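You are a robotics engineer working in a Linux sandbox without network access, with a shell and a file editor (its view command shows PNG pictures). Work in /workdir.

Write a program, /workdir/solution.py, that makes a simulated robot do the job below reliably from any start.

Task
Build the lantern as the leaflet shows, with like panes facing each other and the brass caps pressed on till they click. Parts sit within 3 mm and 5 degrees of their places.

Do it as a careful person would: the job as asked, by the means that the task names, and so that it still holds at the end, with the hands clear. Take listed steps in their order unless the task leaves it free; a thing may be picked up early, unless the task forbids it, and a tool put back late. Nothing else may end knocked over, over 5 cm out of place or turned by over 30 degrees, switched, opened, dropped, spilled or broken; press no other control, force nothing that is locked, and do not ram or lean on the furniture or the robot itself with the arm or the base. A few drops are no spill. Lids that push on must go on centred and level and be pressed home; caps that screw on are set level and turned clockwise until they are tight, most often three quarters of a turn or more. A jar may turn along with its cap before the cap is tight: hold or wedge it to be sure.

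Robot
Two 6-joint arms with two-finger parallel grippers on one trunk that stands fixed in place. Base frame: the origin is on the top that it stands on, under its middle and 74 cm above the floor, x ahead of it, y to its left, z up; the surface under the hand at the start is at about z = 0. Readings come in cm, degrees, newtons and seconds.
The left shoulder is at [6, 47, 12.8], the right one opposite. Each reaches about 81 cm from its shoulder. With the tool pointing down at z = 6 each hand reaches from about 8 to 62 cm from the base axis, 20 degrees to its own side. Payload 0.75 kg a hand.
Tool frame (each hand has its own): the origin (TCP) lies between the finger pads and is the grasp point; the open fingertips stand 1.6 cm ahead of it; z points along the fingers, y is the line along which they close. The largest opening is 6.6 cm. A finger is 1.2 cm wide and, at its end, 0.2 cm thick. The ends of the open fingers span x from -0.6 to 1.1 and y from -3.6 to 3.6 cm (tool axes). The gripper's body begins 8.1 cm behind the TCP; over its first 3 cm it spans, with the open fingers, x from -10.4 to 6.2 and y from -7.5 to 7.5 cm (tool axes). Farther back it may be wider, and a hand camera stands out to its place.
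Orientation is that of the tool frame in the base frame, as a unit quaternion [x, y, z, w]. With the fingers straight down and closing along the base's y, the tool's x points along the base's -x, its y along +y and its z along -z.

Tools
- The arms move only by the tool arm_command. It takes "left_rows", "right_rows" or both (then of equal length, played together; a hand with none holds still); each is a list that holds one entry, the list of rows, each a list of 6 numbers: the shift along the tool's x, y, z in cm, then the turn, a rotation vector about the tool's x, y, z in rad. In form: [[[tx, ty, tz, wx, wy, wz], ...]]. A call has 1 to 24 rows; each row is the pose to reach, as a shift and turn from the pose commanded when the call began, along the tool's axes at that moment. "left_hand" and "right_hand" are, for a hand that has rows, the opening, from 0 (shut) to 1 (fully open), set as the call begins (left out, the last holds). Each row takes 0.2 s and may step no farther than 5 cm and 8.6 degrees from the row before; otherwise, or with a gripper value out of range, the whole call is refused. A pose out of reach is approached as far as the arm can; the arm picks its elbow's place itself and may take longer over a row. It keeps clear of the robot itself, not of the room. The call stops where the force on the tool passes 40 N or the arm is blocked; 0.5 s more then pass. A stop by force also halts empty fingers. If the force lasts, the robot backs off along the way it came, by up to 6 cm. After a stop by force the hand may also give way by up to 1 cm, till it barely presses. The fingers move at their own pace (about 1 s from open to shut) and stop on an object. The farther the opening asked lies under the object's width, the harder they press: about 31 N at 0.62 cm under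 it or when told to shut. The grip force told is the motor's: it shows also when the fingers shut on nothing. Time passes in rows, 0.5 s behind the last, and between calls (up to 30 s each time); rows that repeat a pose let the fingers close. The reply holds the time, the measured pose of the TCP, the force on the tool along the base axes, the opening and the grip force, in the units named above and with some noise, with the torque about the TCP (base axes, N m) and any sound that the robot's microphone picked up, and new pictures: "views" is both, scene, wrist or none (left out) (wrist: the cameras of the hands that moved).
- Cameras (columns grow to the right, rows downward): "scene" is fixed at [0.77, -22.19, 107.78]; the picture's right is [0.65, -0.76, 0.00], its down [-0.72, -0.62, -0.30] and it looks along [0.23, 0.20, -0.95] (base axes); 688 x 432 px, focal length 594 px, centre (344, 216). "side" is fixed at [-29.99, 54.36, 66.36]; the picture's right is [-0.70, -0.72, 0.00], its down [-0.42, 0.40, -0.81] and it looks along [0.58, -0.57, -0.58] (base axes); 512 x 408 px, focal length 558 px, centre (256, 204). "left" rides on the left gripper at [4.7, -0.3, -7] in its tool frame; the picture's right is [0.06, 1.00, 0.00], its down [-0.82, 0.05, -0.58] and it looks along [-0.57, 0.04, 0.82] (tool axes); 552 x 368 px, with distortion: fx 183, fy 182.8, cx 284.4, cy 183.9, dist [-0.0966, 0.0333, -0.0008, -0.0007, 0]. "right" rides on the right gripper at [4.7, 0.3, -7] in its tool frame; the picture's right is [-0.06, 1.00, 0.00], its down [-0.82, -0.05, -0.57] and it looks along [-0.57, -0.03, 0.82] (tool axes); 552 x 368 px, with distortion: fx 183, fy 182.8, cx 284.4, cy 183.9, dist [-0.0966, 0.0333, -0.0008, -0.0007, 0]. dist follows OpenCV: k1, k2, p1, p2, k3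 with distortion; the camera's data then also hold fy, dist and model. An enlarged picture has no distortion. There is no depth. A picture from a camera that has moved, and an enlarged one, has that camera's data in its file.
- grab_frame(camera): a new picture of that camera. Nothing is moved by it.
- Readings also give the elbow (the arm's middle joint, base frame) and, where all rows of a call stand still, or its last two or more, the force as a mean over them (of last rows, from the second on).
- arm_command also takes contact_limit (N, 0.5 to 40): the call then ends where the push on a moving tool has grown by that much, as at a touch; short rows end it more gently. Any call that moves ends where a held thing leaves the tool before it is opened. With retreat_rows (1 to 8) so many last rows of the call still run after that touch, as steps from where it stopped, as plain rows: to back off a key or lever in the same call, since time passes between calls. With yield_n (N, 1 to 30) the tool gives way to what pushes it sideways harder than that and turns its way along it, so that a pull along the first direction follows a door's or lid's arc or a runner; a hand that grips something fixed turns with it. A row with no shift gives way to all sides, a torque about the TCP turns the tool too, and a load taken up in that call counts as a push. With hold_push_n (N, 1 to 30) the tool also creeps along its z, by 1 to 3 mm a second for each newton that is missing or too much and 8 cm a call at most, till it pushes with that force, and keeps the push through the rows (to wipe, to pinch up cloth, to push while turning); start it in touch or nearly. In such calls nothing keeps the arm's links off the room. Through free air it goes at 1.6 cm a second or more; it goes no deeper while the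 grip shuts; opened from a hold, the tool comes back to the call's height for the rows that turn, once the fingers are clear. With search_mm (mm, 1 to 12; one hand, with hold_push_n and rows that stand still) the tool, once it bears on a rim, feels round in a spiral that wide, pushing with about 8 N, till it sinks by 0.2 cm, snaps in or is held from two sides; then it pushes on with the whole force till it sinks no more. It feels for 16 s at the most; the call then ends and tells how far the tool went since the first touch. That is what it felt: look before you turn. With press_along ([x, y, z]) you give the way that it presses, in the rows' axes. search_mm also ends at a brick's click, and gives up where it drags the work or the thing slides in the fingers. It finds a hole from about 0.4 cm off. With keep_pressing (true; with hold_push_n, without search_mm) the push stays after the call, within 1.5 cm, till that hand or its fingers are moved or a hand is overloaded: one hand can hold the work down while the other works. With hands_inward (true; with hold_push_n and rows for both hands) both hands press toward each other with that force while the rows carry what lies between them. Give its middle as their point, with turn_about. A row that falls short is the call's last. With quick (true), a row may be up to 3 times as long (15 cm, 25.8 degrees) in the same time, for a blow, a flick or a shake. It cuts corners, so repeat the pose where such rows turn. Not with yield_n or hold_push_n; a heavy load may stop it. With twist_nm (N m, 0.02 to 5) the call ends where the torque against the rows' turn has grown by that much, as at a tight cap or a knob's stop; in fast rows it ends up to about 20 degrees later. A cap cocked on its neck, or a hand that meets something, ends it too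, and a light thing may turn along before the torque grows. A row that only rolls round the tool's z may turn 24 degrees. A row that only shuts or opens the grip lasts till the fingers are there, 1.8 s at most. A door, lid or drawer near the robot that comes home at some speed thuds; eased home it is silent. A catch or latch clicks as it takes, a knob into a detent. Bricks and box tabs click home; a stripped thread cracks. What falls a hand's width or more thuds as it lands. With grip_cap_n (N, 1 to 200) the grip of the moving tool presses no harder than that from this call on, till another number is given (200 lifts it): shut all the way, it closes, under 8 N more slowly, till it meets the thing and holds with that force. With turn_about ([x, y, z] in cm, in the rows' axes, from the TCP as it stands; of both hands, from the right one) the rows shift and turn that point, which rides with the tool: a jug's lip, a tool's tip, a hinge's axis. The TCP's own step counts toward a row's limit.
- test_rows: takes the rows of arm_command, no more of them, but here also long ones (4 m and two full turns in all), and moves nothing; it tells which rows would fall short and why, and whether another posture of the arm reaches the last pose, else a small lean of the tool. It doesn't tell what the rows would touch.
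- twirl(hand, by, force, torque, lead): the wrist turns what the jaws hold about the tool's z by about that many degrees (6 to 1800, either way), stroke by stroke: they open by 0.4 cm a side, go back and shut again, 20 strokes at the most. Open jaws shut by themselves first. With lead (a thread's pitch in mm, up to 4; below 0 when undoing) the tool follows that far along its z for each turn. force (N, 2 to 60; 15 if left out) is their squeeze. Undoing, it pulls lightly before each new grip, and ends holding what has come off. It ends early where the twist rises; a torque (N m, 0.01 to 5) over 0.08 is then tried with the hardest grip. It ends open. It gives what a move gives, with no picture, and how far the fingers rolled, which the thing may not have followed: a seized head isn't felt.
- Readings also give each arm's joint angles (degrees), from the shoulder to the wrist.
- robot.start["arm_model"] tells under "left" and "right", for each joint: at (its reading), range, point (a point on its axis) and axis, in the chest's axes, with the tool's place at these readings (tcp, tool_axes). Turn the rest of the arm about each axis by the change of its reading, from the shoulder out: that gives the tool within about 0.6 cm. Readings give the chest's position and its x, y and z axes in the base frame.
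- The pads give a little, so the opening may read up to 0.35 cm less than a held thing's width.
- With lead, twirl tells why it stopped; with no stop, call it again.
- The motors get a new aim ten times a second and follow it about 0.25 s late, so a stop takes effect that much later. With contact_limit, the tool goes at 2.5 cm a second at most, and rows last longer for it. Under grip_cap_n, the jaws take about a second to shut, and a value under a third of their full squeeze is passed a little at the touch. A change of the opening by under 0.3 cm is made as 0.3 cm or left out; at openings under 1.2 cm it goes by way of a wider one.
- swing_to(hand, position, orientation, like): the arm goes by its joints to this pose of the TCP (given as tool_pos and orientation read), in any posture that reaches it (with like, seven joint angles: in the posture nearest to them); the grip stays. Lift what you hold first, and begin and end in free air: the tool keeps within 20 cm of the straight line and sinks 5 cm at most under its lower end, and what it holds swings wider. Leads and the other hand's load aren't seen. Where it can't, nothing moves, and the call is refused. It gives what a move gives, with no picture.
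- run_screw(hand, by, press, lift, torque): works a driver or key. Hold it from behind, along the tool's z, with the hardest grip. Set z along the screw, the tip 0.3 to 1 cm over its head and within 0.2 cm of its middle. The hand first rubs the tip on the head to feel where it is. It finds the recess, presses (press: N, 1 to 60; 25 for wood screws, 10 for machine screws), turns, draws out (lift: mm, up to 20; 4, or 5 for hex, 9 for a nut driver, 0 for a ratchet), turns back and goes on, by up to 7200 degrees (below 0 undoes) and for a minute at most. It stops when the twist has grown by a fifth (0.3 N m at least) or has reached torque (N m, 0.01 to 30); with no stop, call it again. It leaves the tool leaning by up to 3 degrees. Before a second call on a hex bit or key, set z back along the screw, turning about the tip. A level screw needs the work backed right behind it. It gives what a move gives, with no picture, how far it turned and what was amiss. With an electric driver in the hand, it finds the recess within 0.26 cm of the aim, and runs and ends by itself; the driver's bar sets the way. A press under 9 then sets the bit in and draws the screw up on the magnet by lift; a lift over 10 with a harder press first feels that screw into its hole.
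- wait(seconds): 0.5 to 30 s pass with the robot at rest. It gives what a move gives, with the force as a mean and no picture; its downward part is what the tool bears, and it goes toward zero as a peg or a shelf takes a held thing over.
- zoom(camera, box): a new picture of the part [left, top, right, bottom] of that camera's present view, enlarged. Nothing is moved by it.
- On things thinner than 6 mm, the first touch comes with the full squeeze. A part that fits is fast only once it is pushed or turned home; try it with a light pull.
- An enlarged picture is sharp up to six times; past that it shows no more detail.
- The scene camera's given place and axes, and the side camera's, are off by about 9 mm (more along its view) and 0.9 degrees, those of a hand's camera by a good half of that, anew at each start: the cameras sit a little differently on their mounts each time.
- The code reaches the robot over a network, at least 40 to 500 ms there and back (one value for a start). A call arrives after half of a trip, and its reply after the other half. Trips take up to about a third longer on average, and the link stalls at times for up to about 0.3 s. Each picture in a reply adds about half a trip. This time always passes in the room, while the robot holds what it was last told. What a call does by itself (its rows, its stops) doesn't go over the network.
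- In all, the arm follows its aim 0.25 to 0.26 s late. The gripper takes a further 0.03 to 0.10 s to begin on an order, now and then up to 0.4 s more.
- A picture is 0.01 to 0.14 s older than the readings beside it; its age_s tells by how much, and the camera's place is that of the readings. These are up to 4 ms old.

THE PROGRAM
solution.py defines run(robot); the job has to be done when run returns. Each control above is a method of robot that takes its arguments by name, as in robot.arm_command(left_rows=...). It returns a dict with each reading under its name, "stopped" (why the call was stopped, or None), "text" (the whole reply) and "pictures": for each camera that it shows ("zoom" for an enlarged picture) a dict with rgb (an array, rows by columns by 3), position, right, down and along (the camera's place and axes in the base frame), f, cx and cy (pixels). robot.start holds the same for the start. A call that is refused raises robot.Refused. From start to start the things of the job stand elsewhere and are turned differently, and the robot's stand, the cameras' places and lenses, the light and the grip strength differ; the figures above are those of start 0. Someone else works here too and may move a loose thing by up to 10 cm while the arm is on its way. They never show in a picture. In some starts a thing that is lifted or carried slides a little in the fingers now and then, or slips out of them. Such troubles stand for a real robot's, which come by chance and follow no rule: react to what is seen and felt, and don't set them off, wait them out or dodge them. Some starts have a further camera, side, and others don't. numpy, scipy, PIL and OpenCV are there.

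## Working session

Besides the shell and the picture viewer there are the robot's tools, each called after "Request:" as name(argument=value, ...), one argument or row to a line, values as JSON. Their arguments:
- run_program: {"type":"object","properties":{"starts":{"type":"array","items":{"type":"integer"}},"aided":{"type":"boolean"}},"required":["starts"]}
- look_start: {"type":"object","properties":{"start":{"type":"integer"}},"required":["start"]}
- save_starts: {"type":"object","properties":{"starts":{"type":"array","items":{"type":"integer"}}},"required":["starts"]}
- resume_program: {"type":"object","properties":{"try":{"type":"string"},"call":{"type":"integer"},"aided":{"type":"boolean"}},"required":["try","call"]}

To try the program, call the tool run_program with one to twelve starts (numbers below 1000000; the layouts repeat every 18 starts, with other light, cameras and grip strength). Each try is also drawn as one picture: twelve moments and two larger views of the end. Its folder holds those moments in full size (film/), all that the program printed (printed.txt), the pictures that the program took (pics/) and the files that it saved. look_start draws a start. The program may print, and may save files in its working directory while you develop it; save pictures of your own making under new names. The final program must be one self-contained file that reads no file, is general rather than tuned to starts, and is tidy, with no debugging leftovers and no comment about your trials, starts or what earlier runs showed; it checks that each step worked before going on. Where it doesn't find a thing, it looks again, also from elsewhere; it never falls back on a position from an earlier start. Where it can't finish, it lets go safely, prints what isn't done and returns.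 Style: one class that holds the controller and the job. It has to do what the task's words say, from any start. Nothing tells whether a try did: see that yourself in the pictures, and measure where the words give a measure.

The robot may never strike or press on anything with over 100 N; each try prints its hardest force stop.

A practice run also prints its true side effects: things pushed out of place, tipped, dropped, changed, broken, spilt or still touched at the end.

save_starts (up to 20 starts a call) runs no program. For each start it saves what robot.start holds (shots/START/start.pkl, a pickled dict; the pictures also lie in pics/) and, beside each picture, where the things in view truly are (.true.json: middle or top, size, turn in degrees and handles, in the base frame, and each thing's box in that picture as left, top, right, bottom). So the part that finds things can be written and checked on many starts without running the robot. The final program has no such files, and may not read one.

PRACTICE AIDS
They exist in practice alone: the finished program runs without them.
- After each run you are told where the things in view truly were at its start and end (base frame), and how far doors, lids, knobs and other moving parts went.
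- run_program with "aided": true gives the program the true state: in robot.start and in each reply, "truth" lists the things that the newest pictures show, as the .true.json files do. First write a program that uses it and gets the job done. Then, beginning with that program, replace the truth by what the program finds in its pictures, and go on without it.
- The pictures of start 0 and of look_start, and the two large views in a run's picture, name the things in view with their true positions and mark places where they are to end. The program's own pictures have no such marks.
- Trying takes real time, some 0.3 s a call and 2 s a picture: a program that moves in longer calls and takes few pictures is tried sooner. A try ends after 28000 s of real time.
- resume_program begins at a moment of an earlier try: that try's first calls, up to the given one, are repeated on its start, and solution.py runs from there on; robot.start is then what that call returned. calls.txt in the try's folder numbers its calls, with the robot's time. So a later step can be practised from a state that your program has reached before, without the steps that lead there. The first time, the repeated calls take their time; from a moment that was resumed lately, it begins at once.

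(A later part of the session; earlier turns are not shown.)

```bash
cd /workdir; cat src/f_looking.py src/y_run.py
```

```text
    # ------------------------------------------------------------ looking

    def add(self, kind, T):
        self.bodies.append(new_part(kind, T))
        return self.bodies[-1]

    def all_of(self, kind):
        return [b for b in self.bodies if b.kind == kind]

    def without(self, *parts):
        return [b for b in self.bodies if not any(b is part for part in parts)]

    def eye_jacobian(self, arm, q):
        """The camera's poses in these postures, and how they change with the calibration."""
        count = len(arm.calibration)
        T = self.eye(arm, q[:, None], arm.calibration + np.vstack([np.zeros(count), 1e-3 * np.eye(count)]))
        steps = offset(T[:, 1:].reshape(-1, 4, 4), np.repeat(T[:, 0], count, 0))
        return T[:, 0], steps.reshape(len(q), count, 6).transpose(0, 2, 1) * 1e3

    def camera(self, name, q=None):
        """The pose of a camera and its covariance."""
        if name not in HANDS:
            return self.cameras[name].T, self.cameras[name].covariance
        arm = self.arms[HANDS.index(name)]
        (T,), (J,) = self.eye_jacobian(arm, (arm.q if q is None else q)[None])
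        return T, J @ arm.doubt @ J.T + spread(0.08, 0.15)

    def look(self, name, points=None, most=6.0):
        """A picture, enlarged up to `most` times so that it just holds the points."""
        lens = self.lenses[name]
        size = np.array(lens["rgb"].shape[1::-1], float)
        middle, factor = size / 2, 1.0
        if points is not None:
            local = apply(inverse(self.camera(name)[0]), points)
            uv = np.clip(local[:, :2] / np.maximum(local[:, 2:], 0.1), -1.6, 1.6)
            k1, k2 = lens["dist"][:2] if "dist" in lens else (0, 0)
            r2 = (uv * uv).sum(1, keepdims=True)
            uv = np.clip(uv * (1 + k1 * r2 + k2 * r2 * r2) * lens["f"] + (lens["cx"], lens["cy"]), 0, size)
            middle = (uv.min(0) + uv.max(0)) / 2
            factor = np.clip((size / (np.ptp(uv, axis=0) + 8)).min(), 1, most)
        half = size / factor / 2
        middle = np.clip(middle, half, size - half)
        reply = self.robot.zoom(camera=name, box=np.r_[middle - half, middle + half].round().astype(int).tolist())
        return self.view_of(name, reply["pictures"]["zoom"])

    def view_of(self, name, picture):
        q = self.arms[HANDS.index(name)].q if name in HANDS else None
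        view = make_view(picture, *self.camera(name, q))
        view.name, view.q, view.prior = name, q, view.T
        for arm in self.arms:
            if arm.name == name:
                view.riders = [Record(shape=b.shape, T=inverse(view.T) @ b.T) for b in self.arm_bodies(arm)]
            else:
                view.blockers += self.arm_bodies(arm)
        return view

    def scenery(self):
        return [b for b in self.bodies if b.kind not in ("robot", "table")]

    def edge_groups(self, views, bodies, step):
        """The visible edges of the bodies, as `search_edges` takes them."""
        groups = []
        for view in views:
            found = [edge_geometry(view, b.T, *visible_edges(view, b, self.without(b) + [b], step, -20))
                     for b in bodies]
            groups.append((view, np.vstack([f[0] for f in found]), np.vstack([f[2] for f in found])))
        return groups

    def register(self, view):
        """Finds a camera that may be well off its expected pose. Tells whether the kit was found."""
        landmarks = [b for b in self.bodies if b.kind in ("board", "base", "frame", "post", "pane")]
        view.blockers += [b for b in self.bodies if not any(b is m for m in landmarks + view.blockers)]
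        points, shades = shade_chart()
        shown = in_picture(view, points, -50) & ~hidden(view.T[:3, 3], points, landmarks + view.blockers)
        best = Record(match=-1)
        for _ in range(3):
            view.T = view.prior
            covariance = view.covariance
            if np.trace(covariance[:3, :3]) > 0.6 ** 2 and shown.sum() > 40:
                step = search_shades(view, points[shown], shades[shown], view.T[:3, 3], covariance, self.rng)
                view.T, covariance = nudged_against(view.T, step), spread(0.5, 0.8)
            step = search_edges(self.edge_groups([view], landmarks, 14), view.T[:3, 3], covariance, self.rng)
            view.T = nudged_against(view.T, step)
            adjust([view], landmarks, [], (6, 4, 3, 2, 1.5, 1.2, 1.2))
            if view.match > best.match:
                best = Record(T=view.T, match=view.match, count=view.count, fitted=view.fitted)
            if view.match > 0.55:
                break
        vars(view).update(vars(best))
        bare = points[(shades == 1) & in_picture(view, points)]
        column, row = project(view, bare[~unseen(view, bare, self.bodies)]).astype(int).T
        if len(row) > 30:
            self.board_colours.setdefault(view.name, []).append(np.median(colour_terms(view.rgb[row, column]), 0))
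        return view.match > 0.5 and view.count > 200

    def learn(self, view):
        """Improves a camera's calibration from a picture in which the kit was found well."""
        if view.match < 0.35 or view.count < 100:
            return
        if view.name not in HANDS:
            self.cameras[view.name] = Record(T=view.T, covariance=view.fitted + spread(0.1, 0.06))
            return
        arm = self.arms[HANDS.index(view.name)]
        arm.sightings.append((view.q, view.T, np.linalg.inv(4 * view.fitted + spread(0.05, 0.1))))
        q, seen, weights = map(np.array, zip(*arm.sightings))
        for _ in range(3):
            T, J = self.eye_jacobian(arm, q)
            miss = offset(seen, T)
            surprise = np.einsum("ni,nij,nj->n", miss, weights, miss)
            W = weights / (1 + surprise / (20 + 2 * np.median(surprise)))[:, None, None]
            arm.doubt = np.linalg.inv(np.diag(CALIBRATION_PRIOR ** -2.0) + (J.transpose(0, 2, 1) @ W @ J).sum(0))
            arm.calibration = arm.calibration + arm.doubt @ (np.einsum("nia,nij,nj->a", J, W, miss)
                                                             - arm.calibration / CALIBRATION_PRIOR ** 2)

    def find_board(self):
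        """Finds the board in the first pictures and from then on keeps all places in its frame."""
        self.add("board", np.eye(4))
        self.base = self.add("base", at(0, 0, MAT_TOP))
        self.frame = self.add("frame", FRAME_REST)
        for kind, rack in (("post", POST_RACK), ("pane", PANE_RACK)):
            for T in rack:
                self.add(kind, T)
        pictures = {name: p for name, p in self.lenses.items() if name not in HANDS}
        best = None
        for x, y in itertools.product((28, 38), (-10, 0)):
            self.robot_pose = inverse(at(x, y, 0))
            self.cameras["scene"] = Record(T=self.robot_pose @ camera_pose(pictures["scene"]),
                                           covariance=spread(0.8, 0.7))
            view = self.view_of("scene", pictures["scene"])
            points, shades = shade_chart()
            shown = ~hidden(view.T[:3, 3], points, self.bodies + view.blockers)
            guess = inverse(nudged(np.eye(4), search_shades(view, points[shown], shades[shown], np.zeros(3),
                                                            spread((5, 5, 0), (0, 0, 8)), self.rng)))
            self.robot_pose = guess @ self.robot_pose
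            self.cameras["scene"].T = guess @ view.T
            view = self.view_of("scene", pictures["scene"])
            self.register(view)
            if best is None or view.match > best.view.match:
                best = Record(view=view, robot_pose=self.robot_pose)
            if view.match > 0.55:
                break
        self.robot_pose = best.robot_pose
        self.learn(best.view)
        views = [best.view]
        for name in pictures.keys() - {"scene"}:
            self.cameras[name] = Record(T=self.robot_pose @ camera_pose(pictures[name]), covariance=spread(1.2, 0.8))
            view = self.view_of(name, pictures[name])
            if self.register(view):
                self.learn(view)
                views.append(view)
            else:
                del self.cameras[name]
        self.bodies += [Record(kind="robot", shape=FIXED_ROBOT, T=self.robot_pose),
                        Record(kind="table", shape=TABLE, T=np.eye(4))]
        self.leaflet = self.add("leaflet", at(18.5, 0, 0))
        self.measure(views, [(self.leaflet, spread((2.5, 3.5, 0.05), (0.05, 0.5, 4)))])

    def measure(self, views, doubts):
        """Fits the cameras and some bodies, given with their covariances, to the pictures."""
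        for view in views:
            view.blockers += [b for b in self.bodies if b.kind in ("robot", "table")]
        for body, covariance in doubts:
            body.prior, body.covariance = body.T, covariance
        for body, covariance in doubts:
            if np.trace(covariance[:3, :3]) > 0.2 ** 2:
                groups = self.edge_groups(views, [body], 7)
                body.T = nudged(body.T, search_edges(groups, body.T[:3, 3], covariance, self.rng))
        adjust(views, self.scenery(), [body for body, _ in doubts])

    def viewpoints(self, arm, target, distances, slants):
        """Postures that show the target clear of the fingers, slanted by these angles from above."""
        mount = pose(spin(0, -20)) @ inverse(arm.mount @ small_poses(arm.calibration[14:]))
        T = np.array([pose(leaning(azimuth, slant, 90 + roll), target) @ at(0, 0, -distance) @ mount
                      for azimuth in range(0, 360, 20) for slant in slants for distance in distances
                      for roll in range(0, 360, 30)])
        q = self.solve(arm, T)
        return q[strain(q) < 1]

    def survey(self, arm, target):
        """Looks at a place from the posture that tells most about the arm's calibration."""
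        options = self.viewpoints(arm, np.r_[target, BOARD_TOP], (33, 38), (10, 25, 40))
        _, J = self.eye_jacobian(arm, options)
        gain = np.linalg.slogdet(J @ arm.doubt @ J.transpose(0, 2, 1) + spread(0.1, 0.2))[1]
        margin = 3.5 if len(arm.sightings) > 1 else 6.0
        for q in options[np.argsort(3 * strain(options) + abs(options - arm.q).max(1) / 60 - gain)]:
            if self.clearance(arm, q, self.bodies, margin) >= margin and self.travel(arm, q, margin, FULL_OPENING):
                view = self.look(arm.name)
                if self.register(view):
                    self.learn(view)
                return [view]
        return []

    def calibrate(self, arm):
        """Lets a hand look over its side of the board till its pictures agree with its joints."""
        views = []
        places = [(x, -arm.side * y) for x, y in ((0, 3), (0, 12), (-12, 8), (2, 28), (8, 3), (-3, 0))]
        for turn, place in enumerate(places * 3):
            views += self.survey(arm, place)
            if turn >= len(places) - 1:
                priors = [self.camera(arm.name, view.q) for view in views]
                arm.sightings = []
                for view, (T, covariance) in zip(views, priors):
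                    view.prior, view.covariance = T, covariance + spread(0.15, 0.25)
                    if self.register(view) and np.linalg.norm(offset(view.T, T)[:3]) < 1:
                        self.learn(view)
                if len(arm.sightings) >= 5:
                    break
        self.travel(arm, HOME)
        return views if len(arm.sightings) >= 5 else []


def run(robot):
    LanternBuilder(robot).build()
```

```bash
cd /workdir; cp solution.py v/final_j.py; rm -rf v/src_j; cp -r src v/src_j
```

```text
(no output)
```

Request:
run_program(
  starts=[316,317,318,319,320,321,322,323,324,325,326,327],
)

```text
start 316: the program ran to its end; ended at 901 s after 521 calls; force stops 0; side effects: none; picture: runs/051_start316/film.png
truly, at the start (base frame, cm): battery candle middle [27.9, 13.6, 4.4], turned 134.0 degrees; grooved post middle [37.0, 33.0, 8.8], turned -90.0 degrees; grooved post middle [37.0, 26.5, 8.8], turned -90.0 degrees; grooved post middle [37.0, 20.0, 8.8], turned -90.0 degrees; grooved post middle [37.0, 13.5, 8.8], turned -90.0 degrees; orange resin pane middle [36.0, -19.5, 6.6], turned 0.0 degrees; teal resin pane middle [36.0, -25.7, 6.6], turned 0.0 degrees; orange resin pane middle [36.0, -31.9, 6.6], turned 0.0 degrees; teal resin pane middle [36.0, -38.1, 6.6], turned 0.0 degrees; lantern top frame middle [23.0, 25.0, 3.0], turned -90.0 degrees; lantern lid middle [11.1, -31.5, 2.8], turned 86.0 degrees; brass cap middle [39.1, 5.6, 2.4], turned 177.0 degrees; brass cap middle [9.1, -18.8, 0.9], turned -79.0 degrees; brass cap middle [21.0, -42.2, 2.4], turned 147.0 degrees; brass cap middle [46.3, -26.7, 1.0], turned -75.0 degrees; lantern base middle [28.5, -3.0, 2.9], turned -90.0 degrees
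truly, at the end (base frame, cm): battery candle middle [28.5, -3.1, 5.5], turned -164.0 degrees; grooved post middle [23.5, 2.0, 9.8], turned -90.0 degrees; grooved post middle [33.5, -8.0, 9.8], turned 90.0 degrees; grooved post middle [33.5, 2.0, 9.8], turned -180.0 degrees; grooved post middle [23.5, -8.0, 9.8], turned -1.0 degrees; orange resin pane middle [28.6, 2.0, 9.4], turned 0.0 degrees; teal resin pane middle [33.5, -3.0, 9.4], turned 90.0 degrees; orange resin pane middle [28.5, -8.0, 9.4], turned 0.0 degrees; teal resin pane middle [23.6, -3.0, 9.4], turned 90.0 degrees; lantern top frame middle [28.5, -2.9, 15.4], turned 90.0 degrees; lantern lid middle [28.6, -2.9, 17.4], turned -88.0 degrees; brass cap middle [33.5, 2.0, 17.1], turned 167.0 degrees; brass cap middle [23.5, 2.0, 17.1], turned 40.0 degrees; brass cap middle [23.5, -8.0, 17.1], turned -21.0 degrees; brass cap middle [33.5, -8.0, 17.1], turned -75.0 degrees; red t-shirt middle [56.8, 37.7, 3.1], its own corners (two of the hem, then the upper outer ends) [[64.5, 38.4, 0.1], [57.3, 37.4, 0.1], [51.7, 47.8, 0.1], [62.2, 30.2, 0.1]], the middle of its top edge [48.3, 40.1, 0.5], 20% lying open
The lantern is built.

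start 317: the program ran to its end; ended at 1144 s after 573 calls; force stops 0; side effects: none; picture: runs/051_start317/film.png
truly, at the start (base frame, cm): battery candle middle [21.6, -2.1, 4.4], turned -148.0 degrees; grooved post middle [42.0, 33.0, 8.8], turned -90.0 degrees; grooved post middle [42.0, 26.5, 8.8], turned -90.0 degrees; grooved post middle [42.0, 20.0, 8.8], turned -90.0 degrees; grooved post middle [42.0, 13.5, 8.8], turned -90.0 degrees; orange resin pane middle [41.0, -19.5, 6.6], turned 0.0 degrees; teal resin pane middle [41.0, -25.7, 6.6], turned 0.0 degrees; orange resin pane middle [41.0, -31.9, 6.6], turned 0.0 degrees; teal resin pane middle [41.0, -38.1, 6.6], turned 0.0 degrees; lantern top frame middle [28.0, 25.0, 3.0], turned -90.0 degrees; lantern lid middle [13.6, -14.6, 2.1], turned 97.0 degrees; brass cap middle [45.7, -45.0, 1.0], turned -135.0 degrees; brass cap middle [33.8, -30.6, 2.4], turned 174.0 degrees; brass cap middle [36.3, -13.1, 2.5], turned -126.0 degrees; brass cap middle [49.5, -32.0, 1.0], turned -111.0 degrees; lantern base middle [33.5, -3.0, 2.9], turned -90.0 degrees
truly, at the end (base frame, cm): battery candle middle [33.5, -3.0, 5.5], turned -118.0 degrees; grooved post middle [28.4, 2.0, 9.8], turned -90.0 degrees; grooved post middle [38.5, -7.9, 9.8], turned 90.0 degrees; grooved post middle [28.5, -8.0, 9.8], turned 0.0 degrees; grooved post middle [38.5, 2.1, 9.8], turned -180.0 degrees; orange resin pane middle [33.4, 2.0, 9.4], turned 1.0 degrees; teal resin pane middle [38.5, -2.8, 9.4], turned 90.0 degrees; orange resin pane middle [33.5, -8.0, 9.4], turned 0.0 degrees; teal resin pane middle [28.5, -3.1, 9.4], turned 90.0 degrees; lantern top frame middle [33.5, -2.9,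 15.4], turned 90.0 degrees; lantern lid middle [33.4, -3.0, 17.4], turned 36.0 degrees; brass cap middle [28.5, -8.0, 17.1], turned 10.0 degrees; brass cap middle [38.5, -7.9, 17.1], turned -65.0 degrees; brass cap middle [38.5, 2.1, 17.1], turned 173.0 degrees; brass cap middle [28.4, 2.0, 17.1], turned 177.0 degrees; red t-shirt middle [61.7, 37.7, 3.1], its own corners (two of the hem, then the upper outer ends) [[69.5, 38.4, 0.1], [62.3, 37.4, 0.1], [56.6, 47.8, 0.1], [67.1, 30.2, 0.1]], the middle of its top edge [53.3, 40.1, 0.5], 20% lying open
The post is not in its place yet.
The lantern is built.

start 318: the program ran to its end; ended at 944 s after 497 calls; force stops 0; side effects: none; picture: runs/051_start318/film.png
truly, at the start (base frame, cm): battery candle middle [17.4, 4.7, 4.5], turned 93.0 degrees; grooved post middle [37.0, 33.0, 8.8], turned -90.0 degrees; grooved post middle [37.0, 26.5, 8.8], turned -90.0 degrees; grooved post middle [37.0, 20.0, 8.8], turned -90.0 degrees; grooved post middle [37.0, 13.5, 8.8], turned -90.0 degrees; orange resin pane middle [36.0, -19.5, 6.6], turned 0.0 degrees; teal resin pane middle [36.0, -25.7, 6.6], turned 0.0 degrees; orange resin pane middle [36.0, -31.9, 6.6], turned 0.0 degrees; teal resin pane middle [36.0, -38.1, 6.6], turned 0.0 degrees; lantern top frame middle [23.0, 25.0, 3.0], turned -90.0 degrees; lantern lid middle [9.4, -18.4, 2.1], turned -169.0 degrees; brass cap middle [27.0, -31.9, 2.4], turned -27.0 degrees; brass cap middle [28.1, -25.2, 2.4], turned 178.0 degrees; brass cap middle [11.4, -2.3, 1.0], turned -123.0 degrees; brass cap middle [25.4, -47.6, 0.9], turned 168.0 degrees; lantern base middle [28.5, -3.0, 2.9], turned -90.0 degrees
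truly, at the end (base frame, cm): battery candle middle [28.5, -2.9, 5.5], turned 141.0 degrees; grooved post middle [23.5, 2.0, 9.8], turned -91.0 degrees; grooved post middle [33.5, 2.0, 9.8], turned 180.0 degrees; grooved post middle [33.5, -8.0, 9.8], turned 90.0 degrees; grooved post middle [23.5, -8.0, 9.8], turned 0.0 degrees; orange resin pane middle [28.5, 2.0, 9.4], turned 0.0 degrees; teal resin pane middle [33.5, -3.0, 9.4], turned 89.0 degrees; orange resin pane middle [28.5, -8.0, 9.4], turned 0.0 degrees; teal resin pane middle [23.5, -2.9, 9.4], turned 90.0 degrees; lantern top frame middle [28.5, -2.9, 15.4], turned 90.0 degrees; lantern lid middle [28.5, -3.0, 17.4], turned -139.0 degrees; brass cap middle [23.5, -8.0, 17.1], turned -18.0 degrees; brass cap middle [33.5, -8.0, 17.1], turned 52.0 degrees; brass cap middle [23.5, 2.0, 17.1], turned 22.0 degrees; brass cap middle [33.6, 2.1, 17.1], turned 127.0 degrees; red t-shirt middle [56.8, 37.7, 3.1], its own corners (two of the hem, then the upper outer ends) [[64.5, 38.4, 0.1], [57.3, 37.4, 0.1], [51.7, 47.8, 0.1], [62.2, 30.2, 0.1]], the middle of its top edge [48.3, 40.1, 0.5], 20% lying open
The lantern is built.

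start 319: the program ran to its end; ended at 1184 s after 644 calls; force stops 0; side effects: none; picture: runs/051_start319/film.png
truly, at the start (base frame, cm): battery candle middle [15.1, -7.8, 3.0], turned -64.0 degrees; grooved post middle [42.0, 28.0, 8.8], turned -90.0 degrees; grooved post middle [42.0, 21.5, 8.8], turned -90.0 degrees; grooved post middle [42.0, 15.0, 8.8], turned -90.0 degrees; grooved post middle [42.0, 8.5, 8.8], turned -90.0 degrees; orange resin pane middle [41.0, -24.5, 6.6], turned 0.0 degrees; teal resin pane middle [41.0, -30.7, 6.6], turned 0.0 degrees; orange resin pane middle [41.0, -36.9, 6.6], turned 0.0 degrees; teal resin pane middle [41.0, -43.1, 6.6], turned 0.0 degrees; lantern top frame middle [28.0, 20.0, 3.0], turned -90.0 degrees; lantern lid middle [26.1, -43.4, 3.5], turned -106.0 degrees; brass cap middle [26.3, 4.7, 2.4], turned 80.0 degrees; brass cap middle [23.7, -6.6, 2.5], turned -40.0 degrees; brass cap middle [13.5, -32.0, 0.9], turned 86.0 degrees; brass cap middle [50.0, -44.5, 1.0], turned -168.0 degrees; lantern base middle [33.5, -8.0, 2.9], turned -90.0 degrees
truly, at the end (base frame, cm): battery candle middle [33.5, -7.9, 5.5], turned -45.0 degrees; grooved post middle [38.5, -13.0, 9.8], turned 91.0 degrees; grooved post middle [28.5, -13.0, 9.8], turned 0.0 degrees; grooved post middle [28.5, -3.0, 9.8], turned -90.0 degrees; grooved post middle [38.5, -3.0, 9.8], turned 179.0 degrees; orange resin pane middle [33.5, -3.0, 9.4], turned 0.0 degrees; teal resin pane middle [38.5, -8.0, 9.4], turned 90.0 degrees; orange resin pane middle [33.4, -13.0, 9.4], turned 0.0 degrees; teal resin pane middle [28.5, -7.9, 9.4], turned 90.0 degrees; lantern top frame middle [33.5, -7.9, 15.4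], turned 90.0 degrees; lantern lid middle [33.5, -8.0, 17.4], turned -68.0 degrees; brass cap middle [28.5, -3.0, 17.1], turned 110.0 degrees; brass cap middle [38.5, -3.0, 17.1], turned -105.0 degrees; brass cap middle [28.5, -13.0, 17.1], turned -82.0 degrees; brass cap middle [38.5, -13.0, 17.1], turned -141.0 degrees; red t-shirt middle [61.8, 32.7, 3.1], its own corners (two of the hem, then the upper outer ends) [[69.5, 33.4, 0.1], [62.3, 32.4, 0.1], [56.7, 42.8, 0.1], [67.2, 25.2, 0.1]], the middle of its top edge [53.3, 35.1, 0.5], 20% lying open
The lantern is built.

start 320: the program ran to its end; ended at 1018 s after 644 calls; force stops 0; side effects: none; picture: runs/051_start320/film.png
truly, at the start (base frame, cm): battery candle middle [19.7, -5.1, 3.0], turned -178.0 degrees; grooved post middle [47.0, 33.0, 8.8], turned -90.0 degrees; grooved post middle [47.0, 26.5, 8.8], turned -90.0 degrees; grooved post middle [47.0, 20.0, 8.8], turned -90.0 degrees; grooved post middle [47.0, 13.5, 8.8], turned -90.0 degrees; orange resin pane middle [46.0, -19.5, 6.6], turned 0.0 degrees; teal resin pane middle [46.0, -25.7, 6.6], turned 0.0 degrees; orange resin pane middle [46.0, -31.9, 6.6], turned 0.0 degrees; teal resin pane middle [46.0, -38.1, 6.6], turned 0.0 degrees; lantern top frame middle [33.0, 25.0, 3.0], turned -90.0 degrees; lantern lid middle [25.9, -37.1, 3.5], turned -127.0 degrees; brass cap middle [19.4, -13.0, 1.0], turned 88.0 degrees; brass cap middle [45.2, -45.4, 1.0], turned 60.0 degrees; brass cap middle [21.0, -26.2, 1.0], turned 5.0 degrees; brass cap middle [23.1, -12.0, 1.0], turned 177.0 degrees; lantern base middle [38.5, -3.0, 2.9], turned -90.0 degrees
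truly, at the end (base frame, cm): battery candle middle [38.5, -3.0, 5.5], turned -174.0 degrees; grooved post middle [43.5, -8.0, 9.8], turned 90.0 degrees; grooved post middle [33.5, -8.0, 9.8], turned 0.0 degrees; grooved post middle [33.5, 2.0, 9.8], turned -90.0 degrees; grooved post middle [43.5, 2.0, 9.8], turned 180.0 degrees; orange resin pane middle [38.5, 2.0, 9.4], turned 0.0 degrees; teal resin pane middle [43.5, -3.0, 9.4], turned 90.0 degrees; orange resin pane middle [38.6, -8.0, 9.4], turned -1.0 degrees; teal resin pane middle [33.5, -3.0, 9.4], turned 90.0 degrees; lantern top frame middle [38.6, -2.9, 15.4], turned 90.0 degrees; lantern lid middle [38.6, -2.9, 17.4], turned -45.0 degrees; brass cap middle [33.5, 2.0, 17.1], turned -35.0 degrees; brass cap middle [43.5, 2.0, 17.1], turned -153.0 degrees; brass cap middle [33.5, -8.0, 17.1], turned -171.0 degrees; brass cap middle [43.5, -8.0, 17.1], turned -109.0 degrees; red t-shirt middle [66.7, 37.7, 3.1], its own corners (two of the hem, then the upper outer ends) [[74.5, 38.4, 0.1], [67.3, 37.4, 0.1], [61.6, 47.8, 0.1], [72.1, 30.2, 0.1]], the middle of its top edge [58.3, 40.1, 0.5], 20% lying open
The lantern is built.

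start 321: the program ran to its end; ended at 928 s after 538 calls; force stops 0; side effects: none; picture: runs/051_start321/film.png
truly, at the start (base frame, cm): battery candle middle [29.7, 12.2, 4.4], turned 36.0 degrees; grooved post middle [37.0, 33.0, 8.8], turned -90.0 degrees; grooved post middle [37.0, 26.5, 8.8], turned -90.0 degrees; grooved post middle [37.0, 20.0, 8.8], turned -90.0 degrees; grooved post middle [37.0, 13.5, 8.8], turned -90.0 degrees; orange resin pane middle [36.0, -19.5, 6.6], turned 0.0 degrees; teal resin pane middle [36.0, -25.7, 6.6], turned 0.0 degrees; orange resin pane middle [36.0, -31.9, 6.6], turned 0.0 degrees; teal resin pane middle [36.0, -38.1, 6.6], turned 0.0 degrees; lantern top frame middle [23.0, 25.0, 3.0], turned -90.0 degrees; lantern lid middle [31.9, -46.3, 2.4], turned 117.0 degrees; brass cap middle [17.3, -37.7, 2.4], turned 56.0 degrees; brass cap middle [44.4, -32.7, 1.0], turned 131.0 degrees; brass cap middle [28.9, -27.4, 2.4], turned -22.0 degrees; brass cap middle [24.9, -26.3, 2.4], turned -22.0 degrees; lantern base middle [28.5, -3.0, 2.9], turned -90.0 degrees
truly, at the end (base frame, cm): battery candle middle [28.5, -3.1, 5.5], turned -13.0 degrees; grooved post middle [23.5, 2.0, 9.8], turned -90.0 degrees; grooved post middle [33.5, -8.0, 9.8], turned 90.0 degrees; grooved post middle [33.5, 2.0, 9.8], turned -180.0 degrees; grooved post middle [23.5, -8.0, 9.8], turned 0.0 degrees; orange resin pane middle [28.5, 2.0, 9.4], turned 0.0 degrees; teal resin pane middle [33.5, -3.0, 9.4], turned 90.0 degrees; orange resin pane middle [28.5, -8.0, 9.4], turned 0.0 degrees; teal resin pane middle [23.5, -3.0, 9.4], turned 90.0 degrees; lantern top frame middle [28.5, -3.0, 15.4],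 turned 90.0 degrees; lantern lid middle [28.6, -3.0, 17.4], turned -65.0 degrees; brass cap middle [23.5, 2.0, 17.1], turned -97.0 degrees; brass cap middle [23.5, -8.0, 17.1], turned 144.0 degrees; brass cap middle [33.5, -8.0, 17.1], turned 81.0 degrees; brass cap middle [33.5, 2.0, 17.1], turned 93.0 degrees; red t-shirt middle [56.8, 37.7, 3.1], its own corners (two of the hem, then the upper outer ends) [[64.5, 38.4, 0.1], [57.3, 37.4, 0.1], [51.7, 47.8, 0.1], [62.2, 30.2, 0.1]], the middle of its top edge [48.3, 40.1, 0.5], 20% lying open
The lantern is built.

start 322: the program ran to its end; ended at 1142 s after 613 calls; force stops 0; side effects: none; picture: runs/051_start322/film.png
truly, at the start (base frame, cm): battery candle middle [30.2, -21.1, 4.4], turned -48.0 degrees; grooved post middle [47.0, 33.0, 8.8], turned -90.0 degrees; grooved post middle [47.0, 26.5, 8.8], turned -90.0 degrees; grooved post middle [47.0, 20.0, 8.8], turned -90.0 degrees; grooved post middle [47.0, 13.5, 8.8], turned -90.0 degrees; orange resin pane middle [46.0, -19.5, 6.6], turned 0.0 degrees; teal resin pane middle [46.0, -25.7, 6.6], turned 0.0 degrees; orange resin pane middle [46.0, -31.9, 6.6], turned 0.0 degrees; teal resin pane middle [46.0, -38.1, 6.6], turned 0.0 degrees; lantern top frame middle [33.0, 25.0, 3.0], turned -90.0 degrees; lantern lid middle [22.9, -37.8, 3.2], turned -103.0 degrees; brass cap middle [24.4, -20.9, 2.4], turned 78.0 degrees; brass cap middle [49.5, -48.5, 0.9], turned 1.0 degrees; brass cap middle [28.5, -3.6, 2.5], turned -45.0 degrees; brass cap middle [41.5, 10.1, 2.4], turned -42.0 degrees; lantern base middle [38.5, -3.0, 2.9], turned -90.0 degrees
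truly, at the end (base frame, cm): battery candle middle [38.5, -3.0, 5.5], turned -48.0 degrees; grooved post middle [43.5, -8.0, 9.8], turned 90.0 degrees; grooved post middle [33.5, -8.0, 9.8], turned 0.0 degrees; grooved post middle [33.5, 2.0, 9.8], turned -90.0 degrees; grooved post middle [43.5, 2.0, 9.8], turned -180.0 degrees; orange resin pane middle [38.5, 2.0, 9.4], turned 0.0 degrees; teal resin pane middle [43.5, -3.0, 9.4], turned 90.0 degrees; orange resin pane middle [38.4, -8.0, 9.4], turned 0.0 degrees; teal resin pane middle [33.5, -3.0, 9.4], turned 90.0 degrees; lantern top frame middle [38.5, -3.0, 15.4], turned 90.0 degrees; lantern lid middle [38.4, -3.0, 17.4], turned 168.0 degrees; brass cap middle [33.5, -8.0, 17.1], turned -162.0 degrees; brass cap middle [43.5, -8.0, 17.1], turned 68.0 degrees; brass cap middle [43.5, 2.0, 17.1], turned -103.0 degrees; brass cap middle [33.5, 2.0, 17.1], turned -36.0 degrees; red t-shirt middle [66.7, 37.7, 3.1], its own corners (two of the hem, then the upper outer ends) [[74.5, 38.4, 0.1], [67.3, 37.4, 0.1], [61.6, 47.8, 0.1], [72.1, 30.2, 0.1]], the middle of its top edge [58.3, 40.1, 0.5], 20% lying open
The lantern is built.

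start 323: the program ran to its end; ended at 1732 s after 755 calls; force stops 0; side effects: none; picture: runs/051_start323/film.png
truly, at the start (base frame, cm): battery candle middle [53.0, 17.0, 2.0], turned 93.0 degrees; grooved post middle [42.0, 28.0, 8.8], turned -90.0 degrees; grooved post middle [42.0, 21.5, 8.8], turned -90.0 degrees; grooved post middle [42.0, 15.0, 8.8], turned -90.0 degrees; grooved post middle [42.0, 8.5, 8.8], turned -90.0 degrees; orange resin pane middle [41.0, -24.5, 6.6], turned 0.0 degrees; teal resin pane middle [41.0, -30.7, 6.6], turned 0.0 degrees; orange resin pane middle [41.0, -36.9, 6.6], turned 0.0 degrees; teal resin pane middle [41.0, -43.1, 6.6], turned 0.0 degrees; lantern top frame middle [28.0, 20.0, 3.0], turned -90.0 degrees; lantern lid middle [23.5, -44.0, 3.5], turned 167.0 degrees; brass cap middle [47.4, -4.8, 2.4], turned 162.0 degrees; brass cap middle [28.9, 2.2, 2.5], turned 88.0 degrees; brass cap middle [18.0, -28.0, 0.9], turned -89.0 degrees; brass cap middle [44.7, -11.9, 2.4], turned 14.0 degrees; lantern base middle [33.5, -8.0, 2.9], turned -90.0 degrees
truly, at the end (base frame, cm): battery candle middle [33.6, -8.0, 5.5], turned -44.0 degrees; grooved post middle [38.6, -13.0, 9.8], turned 89.0 degrees; grooved post middle [28.5, -3.0, 9.8], turned -90.0 degrees; grooved post middle [38.6, -2.9, 9.8], turned -180.0 degrees; grooved post middle [28.6, -12.9, 9.8], turned 0.0 degrees; orange resin pane middle [33.5, -3.0, 9.4], turned 0.0 degrees; teal resin pane middle [38.6, -8.0, 9.4], turned 90.0 degrees; orange resin pane middle [33.6, -12.9, 9.4], turned 0.0 degrees; teal resin pane middle [28.6, -7.9, 9.4], turned 90.0 degrees; lantern top frame middle [33.6, -7.9, 15.4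], turned 90.0 degrees; lantern lid middle [33.6, -7.9, 17.4], turned 49.0 degrees; brass cap middle [28.5, -3.0, 17.1], turned -130.0 degrees; brass cap middle [38.6, -2.9, 17.1], turned 92.0 degrees; brass cap middle [38.6, -13.0, 17.1], turned 173.0 degrees; brass cap middle [28.6, -12.9, 17.1], turned 71.0 degrees; red t-shirt middle [61.8, 32.6, 3.0], its own corners (two of the hem, then the upper outer ends) [[69.5, 33.4, 0.1], [62.3, 32.4, 0.1], [56.6, 42.8, 0.1], [67.1, 25.2, 0.1]], the middle of its top edge [53.3, 35.1, 0.5], 20% lying open
The candle is no longer where it was seen.
The lantern is built.

start 324: the program ran to its end; ended at 1228 s after 699 calls; force stops 0; side effects: none; picture: runs/051_start324/film.png
truly, at the start (base frame, cm): battery candle middle [31.7, 11.2, 4.4], turned 170.0 degrees; grooved post middle [37.0, 33.0, 8.8], turned -90.0 degrees; grooved post middle [37.0, 26.5, 8.8], turned -90.0 degrees; grooved post middle [37.0, 20.0, 8.8], turned -90.0 degrees; grooved post middle [37.0, 13.5, 8.8], turned -90.0 degrees; orange resin pane middle [36.0, -19.5, 6.6], turned 0.0 degrees; teal resin pane middle [36.0, -25.7, 6.6], turned 0.0 degrees; orange resin pane middle [36.0, -31.9, 6.6], turned 0.0 degrees; teal resin pane middle [36.0, -38.1, 6.6], turned 0.0 degrees; lantern top frame middle [23.0, 25.0, 3.0], turned -90.0 degrees; lantern lid middle [26.1, -19.9, 3.5], turned -175.0 degrees; brass cap middle [22.2, -40.4, 2.4], turned -150.0 degrees; brass cap middle [41.3, -44.7, 1.0], turned 62.0 degrees; brass cap middle [39.1, 6.7, 2.4], turned 16.0 degrees; brass cap middle [40.9, -2.8, 2.4], turned 50.0 degrees; lantern base middle [28.5, -3.0, 2.9], turned -90.0 degrees
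truly, at the end (base frame, cm): battery candle middle [28.5, -3.1, 5.5], turned 10.0 degrees; grooved post middle [23.5, 2.0, 9.8], turned -90.0 degrees; grooved post middle [33.5, 2.1, 9.8], turned -180.0 degrees; grooved post middle [33.5, -8.0, 9.8], turned 90.0 degrees; grooved post middle [23.5, -8.0, 9.8], turned 1.0 degrees; orange resin pane middle [28.4, 2.0, 9.4], turned 0.0 degrees; teal resin pane middle [33.5, -3.0, 9.4], turned 90.0 degrees; orange resin pane middle [28.5, -7.9, 9.4], turned 0.0 degrees; teal resin pane middle [23.5, -2.9, 9.4], turned 90.0 degrees; lantern top frame middle [28.5, -3.0, 15.4], turned 90.0 degrees; lantern lid middle [28.6, -2.9, 17.4], turned -89.0 degrees; brass cap middle [23.5, 2.0, 17.1], turned 161.0 degrees; brass cap middle [33.5, -8.0, 17.1], turned 72.0 degrees; brass cap middle [33.5, 2.1, 17.1], turned 49.0 degrees; brass cap middle [23.5, -8.0, 17.1], turned -41.0 degrees; red t-shirt middle [56.7, 37.7, 3.1], its own corners (two of the hem, then the upper outer ends) [[64.5, 38.4, 0.1], [57.3, 37.4, 0.1], [51.6, 47.8, 0.1], [62.1, 30.2, 0.1]], the middle of its top edge [48.3, 40.1, 0.5], 20% lying open
The cap is no longer where it was seen.
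The cap is not in its place yet.
The cap is not in its place yet.
The lantern is built.

start 325: the program ran to its end; ended at 990 s after 568 calls; force stops 0; side effects: none; picture: runs/051_start325/film.png
truly, at the start (base frame, cm): battery candle middle [9.3, -13.3, 3.0], turned -14.0 degrees; grooved post middle [37.0, 33.0, 8.8], turned -90.0 degrees; grooved post middle [37.0, 26.5, 8.8], turned -90.0 degrees; grooved post middle [37.0, 20.0, 8.8], turned -90.0 degrees; grooved post middle [37.0, 13.5, 8.8], turned -90.0 degrees; orange resin pane middle [36.0, -19.5, 6.6], turned 0.0 degrees; teal resin pane middle [36.0, -25.7, 6.6], turned 0.0 degrees; orange resin pane middle [36.0, -31.9, 6.6], turned 0.0 degrees; teal resin pane middle [36.0, -38.1, 6.6], turned 0.0 degrees; lantern top frame middle [23.0, 25.0, 3.0], turned -90.0 degrees; lantern lid middle [23.7, -19.0, 3.5], turned 32.0 degrees; brass cap middle [37.4, -45.2, 1.0], turned -5.0 degrees; brass cap middle [14.3, -4.9, 2.4], turned -22.0 degrees; brass cap middle [28.4, 7.9, 2.4], turned 81.0 degrees; brass cap middle [15.6, -27.4, 2.4], turned 86.0 degrees; lantern base middle [28.5, -3.0, 2.9], turned -90.0 degrees
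truly, at the end (base frame, cm): battery candle middle [28.5, -3.0, 5.5], turned 4.0 degrees; grooved post middle [23.5, 2.0, 9.8], turned -90.0 degrees; grooved post middle [33.5, 2.0, 9.8], turned 180.0 degrees; grooved post middle [33.5, -8.0, 9.8], turned 89.0 degrees; grooved post middle [23.5, -8.0, 9.8], turned 0.0 degrees; orange resin pane middle [28.5, 2.0, 9.4], turned 0.0 degrees; teal resin pane middle [33.5, -3.1, 9.4], turned 90.0 degrees; orange resin pane middle [28.5, -8.0, 9.4], turned 0.0 degrees; teal resin pane middle [23.5, -3.0, 9.4], turned 90.0 degrees; lantern top frame middle [28.5, -3.0, 15.4], turned 90.0 degrees; lantern lid middle [28.5, -2.9, 17.4], turned 45.0 degrees; brass cap middle [33.5, -8.0, 17.1], turned -158.0 degrees; brass cap middle [23.5, 2.0, 17.1], turned 53.0 degrees; brass cap middle [33.5, 2.0, 17.1], turned 70.0 degrees; brass cap middle [23.5, -8.0, 17.1], turned 68.0 degrees; red t-shirt middle [56.8, 37.7, 3.1], its own corners (two of the hem, then the upper outer ends) [[64.5, 38.4, 0.1], [57.3, 37.4, 0.1], [51.7, 47.8, 0.1], [62.2, 30.2, 0.1]], the middle of its top edge [48.3, 40.1, 0.5], 20% lying open
The lantern is built.

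start 326: the program ran to its end; ended at 1035 s after 568 calls; force stops 0; side effects: none; picture: runs/051_start326/film.png
truly, at the start (base frame, cm): battery candle middle [25.6, -19.0, 4.5], turned 174.0 degrees; grooved post middle [42.0, 28.0, 8.8], turned -90.0 degrees; grooved post middle [42.0, 21.5, 8.8], turned -90.0 degrees; grooved post middle [42.0, 15.0, 8.8], turned -90.0 degrees; grooved post middle [42.0, 8.5, 8.8], turned -90.0 degrees; orange resin pane middle [41.0, -24.5, 6.6], turned 0.0 degrees; teal resin pane middle [41.0, -30.7, 6.6], turned 0.0 degrees; orange resin pane middle [41.0, -36.9, 6.6], turned 0.0 degrees; teal resin pane middle [41.0, -43.1, 6.6], turned 0.0 degrees; lantern top frame middle [28.0, 20.0, 3.0], turned -90.0 degrees; lantern lid middle [20.3, -38.4, 3.5], turned 41.0 degrees; brass cap middle [14.7, -1.4, 1.0], turned 13.0 degrees; brass cap middle [30.1, -34.3, 2.4], turned 71.0 degrees; brass cap middle [50.9, -35.5, 1.0], turned -23.0 degrees; brass cap middle [43.7, -18.6, 2.4], turned 43.0 degrees; lantern base middle [33.5, -8.0, 2.9], turned -90.0 degrees
truly, at the end (base frame, cm): battery candle middle [33.6, -8.0, 5.5], turned 172.0 degrees; grooved post middle [38.5, -13.0, 9.8], turned 90.0 degrees; grooved post middle [28.5, -3.0, 9.8], turned -90.0 degrees; grooved post middle [38.5, -3.0, 9.8], turned 180.0 degrees; grooved post middle [28.5, -13.0, 9.8], turned 0.0 degrees; orange resin pane middle [33.5, -3.0, 9.4], turned 0.0 degrees; teal resin pane middle [38.6, -7.9, 9.4], turned 90.0 degrees; orange resin pane middle [33.6, -13.0, 9.4], turned 0.0 degrees; teal resin pane middle [28.5, -8.0, 9.4], turned 90.0 degrees; lantern top frame middle [33.5, -8.0, 15.4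], turned 90.0 degrees; lantern lid middle [33.5, -8.0, 17.4], turned -75.0 degrees; brass cap middle [38.5, -13.0, 17.1], turned 47.0 degrees; brass cap middle [28.5, -3.0, 17.1], turned -94.0 degrees; brass cap middle [28.5, -13.0, 17.1], turned 98.0 degrees; brass cap middle [38.6, -3.0, 17.1], turned -94.0 degrees; red t-shirt middle [61.8, 32.7, 3.1], its own corners (two of the hem, then the upper outer ends) [[69.5, 33.4, 0.1], [62.3, 32.4, 0.1], [56.7, 42.8, 0.1], [67.2, 25.2, 0.1]], the middle of its top edge [53.3, 35.1, 0.5], 20% lying open
The lantern is built.

start 327: the program ran to its end; ended at 1046 s after 607 calls; force stops 0; side effects: none; picture: runs/051_start327/film.png
truly, at the start (base frame, cm): battery candle middle [15.1, -25.4, 3.0], turned 6.0 degrees; grooved post middle [42.0, 28.0, 8.8], turned -90.0 degrees; grooved post middle [42.0, 21.5, 8.8], turned -90.0 degrees; grooved post middle [42.0, 15.0, 8.8], turned -90.0 degrees; grooved post middle [42.0, 8.5, 8.8], turned -90.0 degrees; orange resin pane middle [41.0, -24.5, 6.6], turned 0.0 degrees; teal resin pane middle [41.0, -30.7, 6.6], turned 0.0 degrees; orange resin pane middle [41.0, -36.9, 6.6], turned 0.0 degrees; teal resin pane middle [41.0, -43.1, 6.6], turned 0.0 degrees; lantern top frame middle [28.0, 20.0, 3.0], turned -90.0 degrees; lantern lid middle [23.5, -35.4, 3.5], turned -80.0 degrees; brass cap middle [47.3, -17.1, 2.4], turned 148.0 degrees; brass cap middle [42.9, -53.4, 0.9], turned -2.0 degrees; brass cap middle [21.8, -8.3, 2.4], turned 104.0 degrees; brass cap middle [50.2, -33.7, 1.0], turned -104.0 degrees; red t-shirt middle [61.8, 32.7, 3.1], its own corners (two of the hem, then the upper outer ends) [[69.5, 33.4, 0.1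], [62.3, 32.4, 0.1], [56.7, 42.8, 0.1], [67.2, 25.2, 0.1]], the middle of its top edge [53.3, 35.1, 0.5], 20% lying open
truly, at the end (base frame, cm): battery candle middle [33.5, -7.9, 5.5], turned 81.0 degrees; grooved post middle [38.5, -12.9, 9.8], turned 90.0 degrees; grooved post middle [28.5, -2.9, 9.8], turned -91.0 degrees; grooved post middle [38.5, -2.9, 9.8], turned -180.0 degrees; grooved post middle [28.5, -13.0, 9.8], turned 0.0 degrees; orange resin pane middle [33.6, -2.9, 9.4], turned 0.0 degrees; teal resin pane middle [38.6, -7.9, 9.4], turned 90.0 degrees; orange resin pane middle [33.5, -12.9, 9.4], turned 1.0 degrees; teal resin pane middle [28.5, -8.0, 9.4], turned 90.0 degrees; lantern top frame middle [33.5, -7.9, 15.4], turned -180.0 degrees; lantern lid middle [33.5, -8.0, 17.4], turned 102.0 degrees; brass cap middle [28.5, -13.0, 17.1], turned -119.0 degrees; brass cap middle [38.5, -2.9, 17.1], turned -14.0 degrees; brass cap middle [28.5, -2.9, 17.1], turned 136.0 degrees; brass cap middle [38.5, -12.9, 17.1], turned 29.0 degrees; red t-shirt middle [61.8, 32.7, 3.1], its own corners (two of the hem, then the upper outer ends) [[69.5, 33.4, 0.1], [62.3, 32.4, 0.1], [56.7, 42.8, 0.1], [67.2, 25.2, 0.1]], the middle of its top edge [53.3, 35.1, 0.5], 20% lying open
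The candle is no longer where it was seen.
The candle is not in its place yet.
The lantern is built.
```

```bash
cd /workdir; cat t49.py; cat runs/051_start317/printed.txt; ls runs/051_start317 runs/051_start317/pics | head -30; ls runs/051_start317/pics/*.png | wc -l
```

```text
import sys,glob,cv2,numpy as np,os
run,a,b=sys.argv[1],int(sys.argv[2]),int(sys.argv[3])
T={int(l.split()[0]):l.split()[1] for l in open(run+'/calls.txt') if l[0].isdigit()}
fs=[f for f in sorted(glob.glob(run+'/pics/*.png')) if a<=int(os.path.basename(f)[:3])<=b]
W,H,C=176,140,9
out=np.zeros((H*((len(fs)+C-1)//C),W*C,3),np.uint8)
for k,f in enumerate(fs):
    im=cv2.imread(f); s=min(W/im.shape[1],H/im.shape[0]); im=cv2.resize(im,None,fx=s,fy=s,interpolation=cv2.INTER_AREA)[:H,:W]
    n=int(os.path.basename(f)[:3]); cv2.putText(im,'%d %s'%(n,T.get(n,'')),(2,11),0,0.4,(0,255,255),1)
    out[k//C*H:k//C*H+im.shape[0],k%C*W:k%C*W+im.shape[1]]=im
cv2.imwrite('/tmp/sheet.png',out); print(len(fs),out.shape)
The post is not in its place yet.
The lantern is built.
runs/051_start317:
calls.txt
film
film.png
pics
printed.txt
solution.py

runs/051_start317/pics:
000_left.json
000_left.png
000_right.json
000_right.png
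000_scene.json
000_scene.png
000_side.json
000_side.png
008_zoom.json
008_zoom.png
012_zoom.json
012_zoom.png
015_zoom.json
015_zoom.png
018_zoom.json
018_zoom.png
022_zoom.json
022_zoom.png
025_zoom.json
025_zoom.png
031_zoom.json
189
```

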